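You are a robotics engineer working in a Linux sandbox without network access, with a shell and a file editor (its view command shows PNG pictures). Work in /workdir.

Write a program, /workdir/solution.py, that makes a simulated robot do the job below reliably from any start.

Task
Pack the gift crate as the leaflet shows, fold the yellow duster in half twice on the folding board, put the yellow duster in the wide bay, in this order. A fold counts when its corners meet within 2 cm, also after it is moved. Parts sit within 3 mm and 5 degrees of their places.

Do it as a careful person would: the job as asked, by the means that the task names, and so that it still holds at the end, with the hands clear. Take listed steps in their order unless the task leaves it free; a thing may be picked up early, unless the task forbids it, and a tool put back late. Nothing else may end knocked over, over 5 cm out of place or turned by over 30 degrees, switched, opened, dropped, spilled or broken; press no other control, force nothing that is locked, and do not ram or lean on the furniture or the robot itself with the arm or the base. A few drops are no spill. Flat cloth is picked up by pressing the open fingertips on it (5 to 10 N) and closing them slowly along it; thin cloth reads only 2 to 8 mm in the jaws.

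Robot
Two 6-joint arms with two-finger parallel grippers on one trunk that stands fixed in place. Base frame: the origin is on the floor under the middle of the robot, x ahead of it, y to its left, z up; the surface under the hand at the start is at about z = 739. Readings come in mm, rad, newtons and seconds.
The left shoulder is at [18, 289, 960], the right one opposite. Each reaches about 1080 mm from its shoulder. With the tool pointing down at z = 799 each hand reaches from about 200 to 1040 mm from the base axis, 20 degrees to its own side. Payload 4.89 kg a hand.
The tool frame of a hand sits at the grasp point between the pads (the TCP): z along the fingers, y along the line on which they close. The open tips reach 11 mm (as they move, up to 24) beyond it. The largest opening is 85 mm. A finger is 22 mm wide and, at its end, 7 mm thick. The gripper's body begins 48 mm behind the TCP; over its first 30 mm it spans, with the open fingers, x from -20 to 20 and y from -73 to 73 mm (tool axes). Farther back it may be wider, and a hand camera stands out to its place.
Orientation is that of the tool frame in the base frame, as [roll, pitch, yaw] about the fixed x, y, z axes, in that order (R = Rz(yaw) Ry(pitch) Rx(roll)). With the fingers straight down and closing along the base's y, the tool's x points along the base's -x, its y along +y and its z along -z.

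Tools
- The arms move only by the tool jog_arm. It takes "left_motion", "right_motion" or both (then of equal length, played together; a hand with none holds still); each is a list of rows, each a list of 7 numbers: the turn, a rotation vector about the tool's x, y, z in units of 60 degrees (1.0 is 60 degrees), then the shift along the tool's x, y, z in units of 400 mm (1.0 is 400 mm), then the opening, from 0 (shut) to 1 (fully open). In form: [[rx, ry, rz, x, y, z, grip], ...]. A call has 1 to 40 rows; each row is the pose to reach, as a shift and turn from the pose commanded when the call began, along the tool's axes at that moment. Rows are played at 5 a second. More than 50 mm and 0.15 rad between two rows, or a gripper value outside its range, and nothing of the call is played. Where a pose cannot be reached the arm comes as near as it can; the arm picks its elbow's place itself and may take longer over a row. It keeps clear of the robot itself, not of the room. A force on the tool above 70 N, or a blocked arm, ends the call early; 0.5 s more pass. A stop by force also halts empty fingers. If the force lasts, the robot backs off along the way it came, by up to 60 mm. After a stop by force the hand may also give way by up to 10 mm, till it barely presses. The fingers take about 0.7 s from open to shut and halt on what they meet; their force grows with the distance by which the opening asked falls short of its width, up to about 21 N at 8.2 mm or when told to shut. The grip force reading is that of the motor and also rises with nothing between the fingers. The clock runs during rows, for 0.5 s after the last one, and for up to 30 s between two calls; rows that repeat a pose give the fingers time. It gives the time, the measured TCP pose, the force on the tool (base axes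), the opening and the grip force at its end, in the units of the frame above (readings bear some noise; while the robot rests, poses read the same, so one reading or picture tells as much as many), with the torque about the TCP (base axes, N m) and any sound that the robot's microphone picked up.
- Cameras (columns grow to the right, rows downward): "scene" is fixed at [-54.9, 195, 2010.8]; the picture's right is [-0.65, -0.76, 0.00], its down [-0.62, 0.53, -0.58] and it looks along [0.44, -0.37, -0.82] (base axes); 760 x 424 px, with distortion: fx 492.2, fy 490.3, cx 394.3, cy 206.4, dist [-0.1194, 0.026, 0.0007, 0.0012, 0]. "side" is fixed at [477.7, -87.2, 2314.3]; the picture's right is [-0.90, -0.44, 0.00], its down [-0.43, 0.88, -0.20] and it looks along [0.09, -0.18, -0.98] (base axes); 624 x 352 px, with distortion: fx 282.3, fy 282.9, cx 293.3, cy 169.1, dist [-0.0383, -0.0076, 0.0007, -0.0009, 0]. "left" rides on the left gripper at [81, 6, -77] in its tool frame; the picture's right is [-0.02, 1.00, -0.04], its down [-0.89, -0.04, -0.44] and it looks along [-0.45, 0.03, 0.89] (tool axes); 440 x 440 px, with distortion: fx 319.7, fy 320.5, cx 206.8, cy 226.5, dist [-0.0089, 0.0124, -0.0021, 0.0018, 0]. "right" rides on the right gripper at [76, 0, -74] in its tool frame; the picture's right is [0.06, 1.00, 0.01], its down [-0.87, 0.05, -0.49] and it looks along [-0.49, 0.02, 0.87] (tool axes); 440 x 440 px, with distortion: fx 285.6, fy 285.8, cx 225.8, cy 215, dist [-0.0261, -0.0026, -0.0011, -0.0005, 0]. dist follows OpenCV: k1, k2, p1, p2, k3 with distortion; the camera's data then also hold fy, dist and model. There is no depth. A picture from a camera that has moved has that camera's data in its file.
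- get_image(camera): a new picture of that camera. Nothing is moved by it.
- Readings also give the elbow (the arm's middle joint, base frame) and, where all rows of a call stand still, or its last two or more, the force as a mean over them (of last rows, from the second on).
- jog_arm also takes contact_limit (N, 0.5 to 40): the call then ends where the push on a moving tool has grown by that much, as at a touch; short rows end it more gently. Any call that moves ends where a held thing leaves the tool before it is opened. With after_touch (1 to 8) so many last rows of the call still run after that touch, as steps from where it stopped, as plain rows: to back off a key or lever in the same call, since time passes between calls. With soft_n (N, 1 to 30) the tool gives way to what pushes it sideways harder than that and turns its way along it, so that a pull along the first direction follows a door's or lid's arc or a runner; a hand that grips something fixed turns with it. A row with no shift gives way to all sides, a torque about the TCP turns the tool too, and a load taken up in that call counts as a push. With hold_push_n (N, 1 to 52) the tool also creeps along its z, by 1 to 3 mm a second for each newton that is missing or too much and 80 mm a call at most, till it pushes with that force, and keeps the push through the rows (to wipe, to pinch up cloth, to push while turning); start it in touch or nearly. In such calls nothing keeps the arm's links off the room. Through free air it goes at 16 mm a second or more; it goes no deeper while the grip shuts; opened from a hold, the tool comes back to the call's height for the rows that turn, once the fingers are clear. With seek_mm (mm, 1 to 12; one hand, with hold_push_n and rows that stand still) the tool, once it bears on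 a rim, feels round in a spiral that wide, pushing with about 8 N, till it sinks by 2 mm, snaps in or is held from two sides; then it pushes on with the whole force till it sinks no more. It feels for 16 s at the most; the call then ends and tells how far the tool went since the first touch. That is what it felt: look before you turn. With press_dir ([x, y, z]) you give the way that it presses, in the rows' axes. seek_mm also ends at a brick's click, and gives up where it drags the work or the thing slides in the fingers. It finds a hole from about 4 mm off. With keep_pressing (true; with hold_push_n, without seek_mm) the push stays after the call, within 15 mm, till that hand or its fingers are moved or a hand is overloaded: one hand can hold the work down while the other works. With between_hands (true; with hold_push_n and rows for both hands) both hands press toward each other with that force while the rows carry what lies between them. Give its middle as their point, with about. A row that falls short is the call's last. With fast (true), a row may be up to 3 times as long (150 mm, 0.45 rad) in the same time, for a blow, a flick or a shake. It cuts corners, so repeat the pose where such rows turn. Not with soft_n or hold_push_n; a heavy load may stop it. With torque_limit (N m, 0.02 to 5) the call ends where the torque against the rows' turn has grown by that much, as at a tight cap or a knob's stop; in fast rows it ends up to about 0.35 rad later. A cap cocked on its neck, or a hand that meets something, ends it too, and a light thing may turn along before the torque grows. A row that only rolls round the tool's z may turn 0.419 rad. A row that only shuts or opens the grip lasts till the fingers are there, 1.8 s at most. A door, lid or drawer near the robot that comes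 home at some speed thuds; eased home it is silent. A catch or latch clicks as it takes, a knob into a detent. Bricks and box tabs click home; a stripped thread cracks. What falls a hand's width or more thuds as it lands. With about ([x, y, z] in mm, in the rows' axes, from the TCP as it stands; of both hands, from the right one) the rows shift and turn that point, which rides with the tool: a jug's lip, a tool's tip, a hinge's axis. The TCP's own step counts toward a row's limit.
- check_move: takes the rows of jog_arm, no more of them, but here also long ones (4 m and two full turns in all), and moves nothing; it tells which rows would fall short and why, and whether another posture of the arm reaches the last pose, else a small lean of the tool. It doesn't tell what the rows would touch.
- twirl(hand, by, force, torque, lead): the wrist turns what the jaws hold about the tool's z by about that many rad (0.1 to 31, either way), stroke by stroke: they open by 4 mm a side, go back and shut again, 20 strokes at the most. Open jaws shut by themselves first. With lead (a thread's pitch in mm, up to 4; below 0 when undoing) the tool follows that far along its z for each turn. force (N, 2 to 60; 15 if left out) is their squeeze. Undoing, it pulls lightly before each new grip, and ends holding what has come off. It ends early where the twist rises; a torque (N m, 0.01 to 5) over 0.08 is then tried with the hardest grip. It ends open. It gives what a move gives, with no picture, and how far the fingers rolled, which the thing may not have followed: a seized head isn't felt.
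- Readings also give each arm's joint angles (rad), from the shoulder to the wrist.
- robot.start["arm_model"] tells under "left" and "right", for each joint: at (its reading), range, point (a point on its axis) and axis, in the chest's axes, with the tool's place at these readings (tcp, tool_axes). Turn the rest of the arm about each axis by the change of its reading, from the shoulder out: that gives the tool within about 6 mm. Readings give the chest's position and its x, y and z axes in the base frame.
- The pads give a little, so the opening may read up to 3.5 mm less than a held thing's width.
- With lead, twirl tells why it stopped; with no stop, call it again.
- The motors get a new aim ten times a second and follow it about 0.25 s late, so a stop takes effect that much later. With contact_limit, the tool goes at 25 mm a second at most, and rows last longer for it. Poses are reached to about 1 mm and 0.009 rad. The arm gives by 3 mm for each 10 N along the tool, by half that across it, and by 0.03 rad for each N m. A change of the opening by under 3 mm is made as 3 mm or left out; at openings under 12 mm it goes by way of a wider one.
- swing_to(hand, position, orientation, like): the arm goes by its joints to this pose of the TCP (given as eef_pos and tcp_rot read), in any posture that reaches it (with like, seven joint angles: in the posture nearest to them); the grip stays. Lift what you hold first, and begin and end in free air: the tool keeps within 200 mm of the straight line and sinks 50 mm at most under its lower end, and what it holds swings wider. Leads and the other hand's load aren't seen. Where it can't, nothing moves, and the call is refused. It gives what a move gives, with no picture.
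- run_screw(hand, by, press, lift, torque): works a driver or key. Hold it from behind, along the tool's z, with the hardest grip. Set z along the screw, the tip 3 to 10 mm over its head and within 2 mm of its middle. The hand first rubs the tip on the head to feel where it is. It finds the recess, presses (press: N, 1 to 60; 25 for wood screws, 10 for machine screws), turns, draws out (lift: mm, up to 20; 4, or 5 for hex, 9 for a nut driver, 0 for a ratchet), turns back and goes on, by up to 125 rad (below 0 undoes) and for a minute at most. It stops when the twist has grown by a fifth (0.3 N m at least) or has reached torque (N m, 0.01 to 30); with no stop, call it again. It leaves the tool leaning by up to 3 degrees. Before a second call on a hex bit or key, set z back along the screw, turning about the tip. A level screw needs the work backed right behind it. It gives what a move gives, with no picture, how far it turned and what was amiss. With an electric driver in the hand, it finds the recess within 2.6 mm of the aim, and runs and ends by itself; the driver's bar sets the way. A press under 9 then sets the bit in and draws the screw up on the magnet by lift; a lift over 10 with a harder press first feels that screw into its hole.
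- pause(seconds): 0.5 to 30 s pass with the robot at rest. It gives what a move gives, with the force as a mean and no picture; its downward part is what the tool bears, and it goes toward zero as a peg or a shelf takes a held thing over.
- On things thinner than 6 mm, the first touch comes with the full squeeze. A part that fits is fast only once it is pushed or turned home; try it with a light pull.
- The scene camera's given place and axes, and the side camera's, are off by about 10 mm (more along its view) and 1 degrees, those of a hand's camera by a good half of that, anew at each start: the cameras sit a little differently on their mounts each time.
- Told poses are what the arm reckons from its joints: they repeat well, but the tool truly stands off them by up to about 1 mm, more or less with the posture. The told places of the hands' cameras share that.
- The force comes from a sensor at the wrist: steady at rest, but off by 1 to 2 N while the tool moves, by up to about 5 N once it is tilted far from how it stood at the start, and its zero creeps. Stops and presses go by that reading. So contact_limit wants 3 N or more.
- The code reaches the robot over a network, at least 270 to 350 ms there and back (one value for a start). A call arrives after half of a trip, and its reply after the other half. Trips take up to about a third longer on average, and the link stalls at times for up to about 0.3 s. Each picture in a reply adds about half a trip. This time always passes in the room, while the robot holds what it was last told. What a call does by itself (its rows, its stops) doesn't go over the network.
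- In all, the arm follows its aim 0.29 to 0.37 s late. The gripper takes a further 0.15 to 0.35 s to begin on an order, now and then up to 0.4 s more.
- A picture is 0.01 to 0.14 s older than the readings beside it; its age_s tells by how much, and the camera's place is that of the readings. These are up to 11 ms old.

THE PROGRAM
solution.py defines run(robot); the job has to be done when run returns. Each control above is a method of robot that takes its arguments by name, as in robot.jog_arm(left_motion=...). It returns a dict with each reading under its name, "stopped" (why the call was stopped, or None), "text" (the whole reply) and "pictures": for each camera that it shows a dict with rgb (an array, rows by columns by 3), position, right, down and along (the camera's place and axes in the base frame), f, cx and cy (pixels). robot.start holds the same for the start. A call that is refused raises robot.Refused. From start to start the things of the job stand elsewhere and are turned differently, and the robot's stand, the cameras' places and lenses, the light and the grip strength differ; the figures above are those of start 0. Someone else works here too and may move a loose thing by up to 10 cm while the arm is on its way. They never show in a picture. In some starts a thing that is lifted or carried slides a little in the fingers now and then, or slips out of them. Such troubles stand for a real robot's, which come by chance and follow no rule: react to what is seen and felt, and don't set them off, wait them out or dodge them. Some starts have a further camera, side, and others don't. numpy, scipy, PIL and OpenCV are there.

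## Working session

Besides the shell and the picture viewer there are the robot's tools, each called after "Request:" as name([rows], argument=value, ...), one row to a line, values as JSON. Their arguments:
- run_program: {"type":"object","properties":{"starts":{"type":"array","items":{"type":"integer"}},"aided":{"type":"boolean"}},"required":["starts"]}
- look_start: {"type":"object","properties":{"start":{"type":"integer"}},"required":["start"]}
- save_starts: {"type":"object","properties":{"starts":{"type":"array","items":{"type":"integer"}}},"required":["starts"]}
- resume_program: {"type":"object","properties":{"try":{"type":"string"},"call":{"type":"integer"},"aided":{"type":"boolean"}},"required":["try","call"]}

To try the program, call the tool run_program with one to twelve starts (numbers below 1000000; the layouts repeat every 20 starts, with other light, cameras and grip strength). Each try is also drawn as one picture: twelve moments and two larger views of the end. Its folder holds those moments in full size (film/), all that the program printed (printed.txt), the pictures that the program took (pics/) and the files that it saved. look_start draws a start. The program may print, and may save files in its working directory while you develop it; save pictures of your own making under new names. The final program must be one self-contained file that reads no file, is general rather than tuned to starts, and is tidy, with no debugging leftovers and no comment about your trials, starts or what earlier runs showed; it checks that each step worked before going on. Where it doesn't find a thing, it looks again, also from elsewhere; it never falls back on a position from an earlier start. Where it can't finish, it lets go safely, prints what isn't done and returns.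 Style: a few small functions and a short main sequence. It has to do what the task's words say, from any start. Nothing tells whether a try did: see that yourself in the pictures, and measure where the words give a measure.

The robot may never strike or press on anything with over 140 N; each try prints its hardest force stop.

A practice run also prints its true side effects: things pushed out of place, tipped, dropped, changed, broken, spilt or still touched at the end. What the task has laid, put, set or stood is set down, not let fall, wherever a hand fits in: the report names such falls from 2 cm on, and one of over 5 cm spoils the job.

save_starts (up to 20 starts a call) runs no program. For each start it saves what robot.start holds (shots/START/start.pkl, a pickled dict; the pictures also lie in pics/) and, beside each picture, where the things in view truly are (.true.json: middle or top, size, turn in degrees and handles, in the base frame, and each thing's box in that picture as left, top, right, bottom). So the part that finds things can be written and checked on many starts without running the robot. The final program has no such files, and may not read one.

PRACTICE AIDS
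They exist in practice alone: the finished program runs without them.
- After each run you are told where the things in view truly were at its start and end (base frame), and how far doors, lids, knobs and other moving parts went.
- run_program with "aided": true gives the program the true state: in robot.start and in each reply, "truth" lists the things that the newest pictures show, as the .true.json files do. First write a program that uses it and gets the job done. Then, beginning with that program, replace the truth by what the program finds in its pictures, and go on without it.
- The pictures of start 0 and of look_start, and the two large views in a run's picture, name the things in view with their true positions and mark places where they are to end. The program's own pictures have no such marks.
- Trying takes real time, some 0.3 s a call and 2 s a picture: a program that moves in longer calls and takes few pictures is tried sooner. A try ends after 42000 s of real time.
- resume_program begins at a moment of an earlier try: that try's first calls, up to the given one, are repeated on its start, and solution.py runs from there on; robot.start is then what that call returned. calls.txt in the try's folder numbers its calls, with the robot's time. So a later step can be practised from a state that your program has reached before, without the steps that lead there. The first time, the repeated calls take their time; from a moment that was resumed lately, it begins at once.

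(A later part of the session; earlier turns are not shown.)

```bash
cd /workdir && ls && wc -l src/*.py debug.py
```

```text
base.py
cal
debug.py
dev.py
ex1.py
ex10.py
ex11.py
ex2.py
ex3.py
ex4.py
ex5.py
ex6.py
ex7.py
ex8.py
ex9.py
exlib.py
last.sh
mont.py
old2_h_cloth.py
old_g.py
old_h_cloth.py
pics
psum.py
runs
shots
solution.py
src
start0
summ.py
t_cal.py
t_cloth.py
t_find.py
t_hand.py
t_heaps.py
t_last.py
t_m.py
t_pick.py
t_plan.py
t_quick.py
t_snap.py
t_stock.py
t_x.py
tools.py
v
  325 src/a_core.py
   52 src/b_calib.py
  109 src/c_vision.py
  204 src/d_things.py
  117 src/e_bench.py
  284 src/f_pack.py
   48 src/g_clothsee.py
  143 src/h_cloth.py
   84 debug.py
 1366 total
```

```bash
cd /workdir && cat src/a_core.py src/b_calib.py src/c_vision.py
```

```text
"""Pack the gift crate by its leaflet, fold the yellow duster twice and lay it in the wide bay.

Lengths are in mm and angles in rad, in the robot's base frame unless a name says otherwise.
"""
import itertools

import cv2
import numpy as np
from scipy import ndimage
from scipy.optimize import least_squares
from scipy.spatial.transform import Rotation

UP = np.array([0.0, 0.0, 1.0])
DEG = np.pi / 180
FULL_OPENING = 85.0
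SLOW, BRISK = 45.0, 80.0  # mm a row


class Failed(Exception):
    """A step could not be done."""


# ---------------------------------------------------------------- geometry

def unit(v):
    return v / np.maximum(np.linalg.norm(v, axis=-1, keepdims=True), 1e-9)


def wrap(angle, period=2 * np.pi):
    return (angle + period / 2) % period - period / 2


def heading(angle):
    return np.array([np.cos(angle), np.sin(angle), 0.0])


def bearing(v):
    return np.arctan2(v[1], v[0])


def turn(vector):
    return cv2.Rodrigues(np.asarray(vector, float))[0]


def turn_vector(matrix):
    return Rotation.from_matrix(matrix).as_rotvec()


class Pose:
    """A frame: calling it takes points from its own axes into its parent's."""

    def __init__(self, p, R=None):
        self.p = np.array(p, float)
        self.R = np.eye(3) if R is None else R

    def __call__(self, points):
        return np.asarray(points, float) @ self.R.T + self.p

    def __matmul__(self, other):
        return Pose(self(other.p), self.R @ other.R)

    def __add__(self, shift):
        return Pose(self.p + shift, self.R)

    def local(self, points):
        return (np.asarray(points, float) - self.p) @ self.R

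    def inverse(self):
        return Pose(-self.p @ self.R, self.R.T)

    @property
    def yaw(self):
        return bearing(self.R[:, 0])


def level(p, yaw=0.0):
    """An upright frame."""
    return Pose(p, turn(UP * yaw))


def tool(p, yaw=0.0, pitch=0.0):
    """Fingers down with the camera behind them as seen along yaw; pitch tips them forward."""
    return Pose(p, turn(UP * yaw) @ turn([0, -pitch, 0]) @ np.diag([-1.0, 1.0, -1.0]))


def tip_reach(opening):
    """How far the fingertips stand beyond the TCP."""
    return np.interp(opening, [0, 17, 34, 51, 68, 85], [23.8, 23.8, 22.7, 20.4, 16.4, 10.5])


def lattice(xs, ys, zs):
    return np.array(list(itertools.product(xs, ys, zs)), float)


def sheet(xs, ys, z=0.0):
    """A level grid of points, indexed by x and then y."""
    return np.stack(np.meshgrid(xs, ys, [z], indexing="ij"), -1)[:, :, 0].astype(float)


def finger_blocks(opening):
    """The corners of convex blocks that make up the two fingers, in tool axes."""
    inner, tip = opening / 2, tip_reach(opening)
    levels = [(11, inner, inner + 7, tip), (11, inner, inner + 10, tip - 20), (11, inner, inner + 14, tip - 37),
              (19, inner, inner + 30, tip - 45), (20, 0, max(inner + 30, 62), -80)]
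    return [np.vstack([lattice([-x, 0, x], [side * y0, side * y1], [z]) for x, y0, y1, z in pair])
            for side in (1, -1) for pair in zip(levels, levels[1:])]


PALM = lattice([-32, 32], [-40, 40], [-80, -66])
CAMERA_AND_PLUG = np.vstack([lattice([60, 85, 112], [-25, 0, 25], [-105, -68]), lattice([-58], [-20, 20], [-72])])


def hand_points(opening):
    """Points all over the outside of the hand, in tool axes."""
    blocks = finger_blocks(opening)
    return np.vstack(blocks + [(block[:6] + block[6:]) / 2 for block in blocks] + [PALM, CAMERA_AND_PLUG])


def beyond(a, b):
    """The signed distance from a corner, given those from its two faces."""
    return np.hypot(np.maximum(a, 0), np.maximum(b, 0)) + np.minimum(np.maximum(a, b), 0)


class Box:
    """An obstacle between two corners, given in a frame; its upright edges may be rounded."""

    def __init__(self, frame, low, high, radius=0.0):
        self.frame, self.low, self.high, self.radius = frame, np.array(low, float), np.array(high, float), radius

    def distance(self, points):
        q = self.frame.local(points)
        x, y, z = np.moveaxis(np.maximum(self.low - q, q - self.high), -1, 0)
        return beyond(beyond(x + self.radius, y + self.radius) - self.radius, z)

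    def hides(self, points, eye):
        q = self.frame.local(points)
        ray = self.frame.local(eye) - q + 1e-9
        a, b = (self.low + 0.3 - q) / ray, (self.high - 0.3 - q) / ray
        return np.maximum(np.minimum(a, b).max(-1), 0) < np.minimum(np.maximum(a, b).min(-1), 1)


# ---------------------------------------------------------------- cameras

class Picture:
    """A picture and its camera. The owner's mount_error corrects the camera's told place."""

    def __init__(self, data, owner=None):
        self.rgb = np.ascontiguousarray(data["rgb"], np.uint8)
        u, _, vt = np.linalg.svd(np.array([data["right"], data["down"], data["along"]], float).T)
        self.told = Pose(data["position"], u @ vt)
        self.owner = owner
        self.focal = np.array([data["f"], data.get("fy", data["f"])], float)
        self.centre = np.array([data["cx"], data["cy"]], float)
        self.dist = np.array(data.get("dist", np.zeros(5)), float)
        self.tone = np.log(cv2.GaussianBlur(self.rgb.astype(np.float32), (0, 0), 0.6) + 12)
        self.clear = np.pad(np.ones(np.subtract(self.rgb.shape[:2], 6), np.float32), 3)
        for block in finger_blocks(owner.width + 4) + [PALM] if owner else []:
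            self.hide(owner.pose(block), margin=9)

    @property
    def pose(self):
        return self.told @ self.owner.mount_error if self.owner else self.told

    def pixels(self, points):
        q = self.pose.local(points)
        depth = np.maximum(q[..., 2], 1e-3)
        x, y = np.clip(q[..., 0] / depth, -1.4, 1.4), np.clip(q[..., 1] / depth, -1.4, 1.4)
        k1, k2, p1, p2, k3 = self.dist
        r = x * x + y * y
        gain = 1 + r * (k1 + r * (k2 + r * k3))
        bent = [x * gain + 2 * p1 * x * y + p2 * (r + 2 * x * x),
                y * gain + 2 * p2 * x * y + p1 * (r + 2 * y * y)]
        return np.stack(bent, -1) * self.focal + self.centre

    def hide(self, corners, margin=3):
        """Leave out the part of the picture that a convex body covers."""
        hull = cv2.convexHull(self.pixels(corners).round().astype(np.int32))
        cv2.fillConvexPoly(self.clear, hull, 0)
        cv2.polylines(self.clear, [hull], True, 0, 2 * margin)

    def sights(self, pixels):
        """Lines of sight through pixels, in the camera's axes."""
        bent = (np.asarray(pixels, float).reshape(-1, 1, 2) - self.centre) / self.focal
        flat = cv2.undistortPoints(bent, np.eye(3), self.dist).reshape(-1, 2)
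        return unit(np.column_stack([flat, np.ones(len(flat))]))

    def on_level(self, pixels, z):
        pose = self.pose
        rays = self.sights(pixels) @ pose.R.T
        return pose.p + rays * (z - pose.p[2]) / np.minimum(rays[:, 2:], -1e-3)

    def at(self, pixels):
        """Log colours at a grid of pixels, and which of them are in clear view."""
        pixels = pixels.astype(np.float32)
        return (cv2.remap(self.tone, pixels, None, cv2.INTER_LINEAR, borderMode=cv2.BORDER_REPLICATE),
                cv2.remap(self.clear, pixels, None, cv2.INTER_NEAREST) > 0)

    def sample(self, points):
        return self.at(self.pixels(points))


# ---------------------------------------------------------------- arms

class Arm:
    UPPER, FORE, SIDESTEP, WRIST, HAND = 426.0, 392.0, 134.0, 100.0, 242.0

    def __init__(self, robot, name):
        self.robot, self.name = robot, name
        self.side = 1 if name == "left" else -1
        start = robot.start
        self.base = np.add(start["chest position"], start["arm_model"][name]["point"][0])
        self.rest = tool(self.base + [300, self.side * 60, 100])
        self.read(start)
        self.opening = min(self.width, FULL_OPENING)
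        self.mount_error = Pose(np.zeros(3))
        self.grey = np.zeros(3)
        self.picture = Picture(start["pictures"][name], self)
        self.mount = self.pose.inverse() @ self.picture.told

    def read(self, reply):
        key = self.name + "_"
        self.pose = Pose(reply[key + "eef_pos"], Rotation.from_euler("xyz", reply[key + "tcp_rot"]).as_matrix())
        self.width = reply[key + "width"]
        self.force = np.array(reply[key + "wrist_force"], float)
        self.reply = reply

    def look(self):
        self.picture = Picture(self.robot.get_image(camera=self.name)["pictures"][self.name], self)
        return self.picture

    def posture(self, pose):
        """For a tool pose: the corners of the arm from the elbow on, its stretch and the hand's roll."""
        wrist = pose([0, 0, -self.HAND])
        out = wrist - self.base
        swing = bearing(out) + self.side * np.arcsin(min(1.0, self.SIDESTEP / np.hypot(*out[:2])))
        left = heading(swing + np.pi / 2)
        ahead = unit(np.cross(pose.R[:, 2], left))
        knuckle = wrist - self.WRIST * ahead
        end = knuckle + self.side * self.SIDESTEP * left
        stretch = np.linalg.norm(end - self.base)
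        along = (stretch ** 2 + self.UPPER ** 2 - self.FORE ** 2) / (2 * stretch)
        line = (end - self.base) / stretch
        elbow = self.base + along * line + np.sqrt(max(self.UPPER ** 2 - along ** 2, 0)) * np.cross(line, left)
        roll = np.arctan2(-ahead @ pose.R[:, 1], -ahead @ pose.R[:, 0])
        corners = [elbow, end, end + self.side * 15 * left, knuckle, knuckle - 15 * ahead, wrist,
                   pose([0, 0, -self.HAND - 15]), pose([0, 0, -115])]
        return np.array(corners), stretch, roll

    def reaches(self, pose, slack=0):
        _, stretch, roll = self.posture(pose)
        return 170 < stretch < 800 + 8 * slack and abs(roll) < 2.92 + 0.08 * slack

    def spheres(self, pose):
        """Centres of spheres of 45 mm radius that cover the arm from the elbow to the gripper's body."""
        corners = self.posture(pose)[0]
        return np.concatenate([np.linspace(a, b, 2 + int(np.linalg.norm(b - a) / 35))
                               for a, b in zip(corners, corners[1:])])

    def coordinates(self, pose):
        """Place, lean and yaw, with the yaw counted the way the wrist can roll."""
        axis = np.cross(-UP, pose.R[:, 2])
        lean = unit(axis) * np.arctan2(np.linalg.norm(axis), -pose.R[2, 2])
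        yaw = bearing(-(turn(-lean) @ pose.R)[:, 0])
        near = bearing(pose.p - self.base) + self.posture(pose)[2]
        return np.r_[pose.p, lean[:2], near + wrap(yaw - near)]

    def steps(self, start, goal, step):
        """How many rows the way takes, at so many mm a row."""
        way = self.coordinates(goal) - self.coordinates(start)
        swing = 0.13 if step <= SLOW else 0.3
        return max(1, int(np.ceil(max(np.linalg.norm(way[:3]) / step, np.linalg.norm(way[3:]) / swing))))

    def line(self, start, goal, count):
        way = np.linspace(self.coordinates(start), self.coordinates(goal), count + 1)[1:]
        return [Pose(c[:3], turn([c[3], c[4], 0]) @ tool(c[:3], c[5]).R) for c in way]

    def rows(self, poses, openings):
        steps = [self.pose.inverse() @ pose for pose in poses]
        return [[*map(float, turn_vector(s.R) / (60 * DEG)), *map(float, s.p / 400), float(w / FULL_OPENING)]
                for s, w in zip(steps, openings)]

    def play(self, poses, opening=None, **options):
        return play({self: poses}, opening, **options)

    def move(self, *goals, **options):
        return move({self: goals}, **options)

    def viewpoint(self, target, distance, yaw, slant):
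        """The tool pose that shows the target clear of the fingers, seen at a slant from the vertical."""
        sight = self.mount.R @ unit(np.array([0, -0.18, 1]))
        pose = tool(target, yaw, slant - np.arctan2(-sight[0], sight[2]))
        return pose + -pose.R @ (self.mount.p + distance * sight)


def play(paths, opening=None, **options):
    """Run one arm or both through their poses. Returns why they stopped early, or None."""
    total, done = len(next(iter(paths.values()))), 0
    openings = {arm: np.broadcast_to(arm.opening if opening is None else opening, total) for arm in paths}
    while done < total:
        end = done + 1
        while end < min(total, done + 40) and all(np.trace(arm.pose.R.T @ paths[arm][end].R) > -0.6 for arm in paths):
            end += 1
        rows = {arm.name + "_motion": arm.rows(paths[arm][done:end], openings[arm][done:end]) for arm in paths}
        reply = next(iter(paths)).robot.jog_arm(**rows, **options)
        for arm, poses in paths.items():
            arm.read(reply)
            arm.opening = openings[arm][end - 1]
        if reply["stopped"]:
            return reply["stopped"]
        if any(np.linalg.norm(arm.pose.p - poses[end - 1].p) > 12 for arm, poses in paths.items()):
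            return "the arm fell short"
        done = end
    return None


def move(goals, opening=None, step=SLOW, **options):
    """Move one arm or both, in step, along straight lines through their goals."""
    paths = {arm: [arm.pose] for arm in goals}
    for stage in zip(*goals.values()):
        count = max(arm.steps(paths[arm][-1], goal, step) for arm, goal in zip(goals, stage))
        for arm, goal in zip(goals, stage):
            paths[arm] += arm.line(paths[arm][-1], goal, count)
    if step > SLOW:
        options["fast"] = True
    return play({arm: poses[1:] for arm, poses in paths.items()}, opening, **options)


# ---------------------------------------------------------------- hand-eye calibration

def features(picture):
    grey = cv2.cvtColor(picture.rgb, cv2.COLOR_RGB2GRAY)
    grey = np.uint8(255 * (grey / 255) ** 0.7)
    sift = cv2.SIFT_create(1500, 3, 0.008, 8, 1.6, True)
    points, marks = sift.detectAndCompute(grey, None)
    return picture.sights([p.pt for p in points]), np.sqrt(marks / marks.sum(1, keepdims=True))


def ray_gap(origin_a, ray_a, origin_b, ray_b):
    """How far two rays pass each other, and how far along each of them."""
    normal = np.cross(ray_a, ray_b)
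    square = np.maximum((normal ** 2).sum(-1), 1e-9)
    between = origin_b - origin_a
    return ((between * normal).sum(-1) / np.sqrt(square),
            (np.cross(between, ray_b) * normal).sum(-1) / square,
            (np.cross(between, ray_a) * normal).sum(-1) / square)


def matched_sights(a, b, found):
    (sights_a, marks_a), (sights_b, marks_b) = found[a], found[b]
    alike = marks_a @ marks_b.T
    i = np.arange(len(alike))
    j = alike.argmax(1)
    second = np.partition(alike, -2, axis=1)[:, -2]
    gap, far_a, far_b = ray_gap(a.pose.p, sights_a @ a.pose.R.T, b.pose.p, sights_b[j] @ b.pose.R.T)
    good = (alike.argmax(0)[j] == i) & (1 - alike[i, j] < 0.75 * (1 - second)) & (np.abs(gap) < 25)
    good &= (np.minimum(far_a, far_b) > 160) & (np.maximum(far_a, far_b) < 800)
    return sights_a[good], sights_b[j[good]], np.hypot(far_a, far_b)[good]


def calibrate(arms, pictures):
    """Correct the cameras' mounts so that lines of sight to the same features meet."""
    found = {picture: features(picture) for picture in pictures}
    pairs = [(a, b, *matched_sights(a, b, found)) for a, b in itertools.combinations(pictures, 2)
             if np.linalg.norm(a.told.p - b.told.p) > 60]
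    pairs = [pair for pair in pairs if len(pair[2]) >= 8]

    def gaps(x):
        for arm, error in zip(arms, x.reshape(-1, 6)):
            arm.mount_error = Pose(error[:3], turn(error[3:] / 500))
        poses = {picture: picture.pose for picture in pictures}
        return np.concatenate([ray_gap(poses[a].p, sa @ poses[a].R.T, poses[b].p, sb @ poses[b].R.T)[0] * 400 / far
                               for a, b, sa, sb, far in pairs] + [x / 10])

    x = np.zeros(6 * len(arms))
    for spread in (5, 2, 0.7):
        x = least_squares(gaps, x, loss="cauchy", f_scale=spread, max_nfev=25).x
    return np.abs(gaps(x))


# ---------------------------------------------------------------- edges

def chroma(tone):
    """Red and blue against green."""
    return tone[..., ::2] - tone[..., 1:2]


def pieces(corners, length=12.0, closed=False):
    """A polyline as short segments."""
    corners = np.array(list(corners) + list(corners[:1] if closed else []), float)
    cuts = [np.linspace(a, b, 1 + max(1, round(np.linalg.norm(b - a) / length))) for a, b in zip(corners, corners[1:])]
    return np.concatenate([np.stack([cut[:-1], cut[1:]], 1) for cut in cuts])


def rectangle(half_x, half_y, z):
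    return np.array([[half_x, half_y, z], [-half_x, half_y, z], [-half_x, -half_y, z], [half_x, -half_y, z]], float)


def nearest_edges(picture, segments, reach):
    """Per segment: the edge point seen beside it, the image normal, its strength, and whether it is in view."""
    ends = picture.pixels(segments)
    middle, along = ends.mean(1), ends[:, 1] - ends[:, 0]
    normal = unit(along[:, ::-1] * [1, -1])
    across = np.arange(-reach - 1, reach + 1.25, 0.5)
    grid = (middle[:, None, None] + np.linspace(-0.35, 0.35, 5)[:, None, None] * along[:, None, None]
            + across[:, None] * normal[:, None, None])
    tone, clear = picture.at(grid.reshape(len(ends), -1, 2))
    profile = np.exp(tone).reshape(len(ends), 5, -1, 3).mean(1)
    slope = np.linalg.norm((profile[:, 2:] - profile[:, :-2]) / profile.mean(1, keepdims=True), axis=-1)
    before, here, after = slope[:, :-2], slope[:, 1:-1], slope[:, 2:]
    peaks = here * (here >= before) * (here > after)
    best = np.arange(len(ends)), (np.sqrt(peaks) * np.exp(-0.7 * (across[2:-2] / reach) ** 2)).argmax(1)
    shift = across[2:-2][best[1]] + 0.25 * np.clip((after - before) / (2 * here - before - after + 1e-9), -1, 1)[best]
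    return middle + shift[:, None] * normal, normal, peaks[best], clear.all(1)


def fit_edges(pictures, edges, spread, reaches, solids=()):
    """Find the corrections x, about as large as spread, that put edges(x, picture) on the pictures' edges.

    Returns x and the share of the visible segments that found an edge, for the worse of x's first two directions.
    """
    x = np.zeros(len(spread))
    for reach in reaches:
        found = []
        for picture in pictures:
            segments = edges(x, picture)
            point, normal, strength, seen = nearest_edges(picture, segments, reach)
            for solid in solids:
                seen &= ~solid.hides(edges(0 * x, picture).mean(1), picture.pose.p)
            found.append((picture, seen, point[seen], normal[seen], strength[seen]))
        weight = np.clip((np.concatenate([f[-1] for f in found]) - 0.02) / 0.06, 0, 1)

        def misses(x):
            return np.concatenate([((picture.pixels(edges(x, picture)[seen]).mean(1) - point) * normal).sum(1)
                                   for picture, seen, point, normal, _ in found])

        for _ in range(3):
            miss = misses(x)
            slopes = np.column_stack([(misses(x + step) - miss) * 100 for step in np.diag(spread) / 100])
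            trust = weight / (1 + (miss / (0.3 * reach)) ** 2)
            x = x - spread * np.linalg.solve(slopes.T * trust @ slopes + np.eye(len(x)),
                                             slopes.T @ (trust * miss) + x / spread)
    telling = slopes[:, :2] ** 2
    return x, ((weight * (np.abs(misses(x)) < 1.3)) @ telling / (telling.sum(0) + 2)).min()


# ---------------------------------------------------------------- the table

BOARD_HALF, BOARD_TOP = 160.0, 5.0


def spot_board(pictures, z):
    """The table's frame under the middle of the green folding board, roughly, and how clearly it shows."""
    best = (0.0, None)
    for yaw in np.arange(-30, 31, 2) * DEG:
        frame = level([550, 250, z + BOARD_TOP], yaw)
        points = frame(sheet(np.arange(-480, 480, 4), np.arange(-680, 680, 4)))
        score = np.zeros((4,) + points.shape[:2])
        for picture in pictures:
            tone, clear = picture.sample(points)
            green = np.where(clear, -chroma(tone)[..., 0], np.nan)
            for k, (axis, sign) in enumerate(itertools.product((0, 1), (1, -1))):
                step = np.roll(green, 38 * sign, axis) - np.roll(green, 42 * sign, axis)
                step = ndimage.uniform_filter1d(np.clip(np.nan_to_num(step) / 0.15, -1, 1), 80, 1 - axis)
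                score[k] = np.maximum(score[k], step)
        cell = np.unravel_index(score.mean(0).argmax(), score.shape[1:])
        if score.mean(0)[cell] > best[0]:
            best = score.mean(0)[cell], level(points[cell] - BOARD_TOP * UP, yaw)
    return best[1], best[0]


def fit_board(pictures, table):
    outline = pieces(rectangle(BOARD_HALF, BOARD_HALF, BOARD_TOP), 16, closed=True)
    outward = np.cross(unit(outline[:, 1] - outline[:, 0]), UP)

    def edges(x, picture):
        facing = outward @ table.local(picture.pose.p) > BOARD_HALF
        return (table @ level(x[:3], x[3]))(outline - BOARD_TOP * UP * facing[:, None, None])

    x, _ = fit_edges(pictures, edges, [10, 10, 10, 0.05], (8, 5, 3, 2))
    return table @ level(x[:3], x[3])


def table_grey(pictures, table):
    """The colour of the bare table beside the board, as these pictures show it."""
    points = table(sheet(np.arange(170, 200, 4), np.arange(-400, 150, 4)))
    return np.median(np.vstack([tone[clear] for tone, clear in (p.sample(points) for p in pictures)]), axis=0)
```

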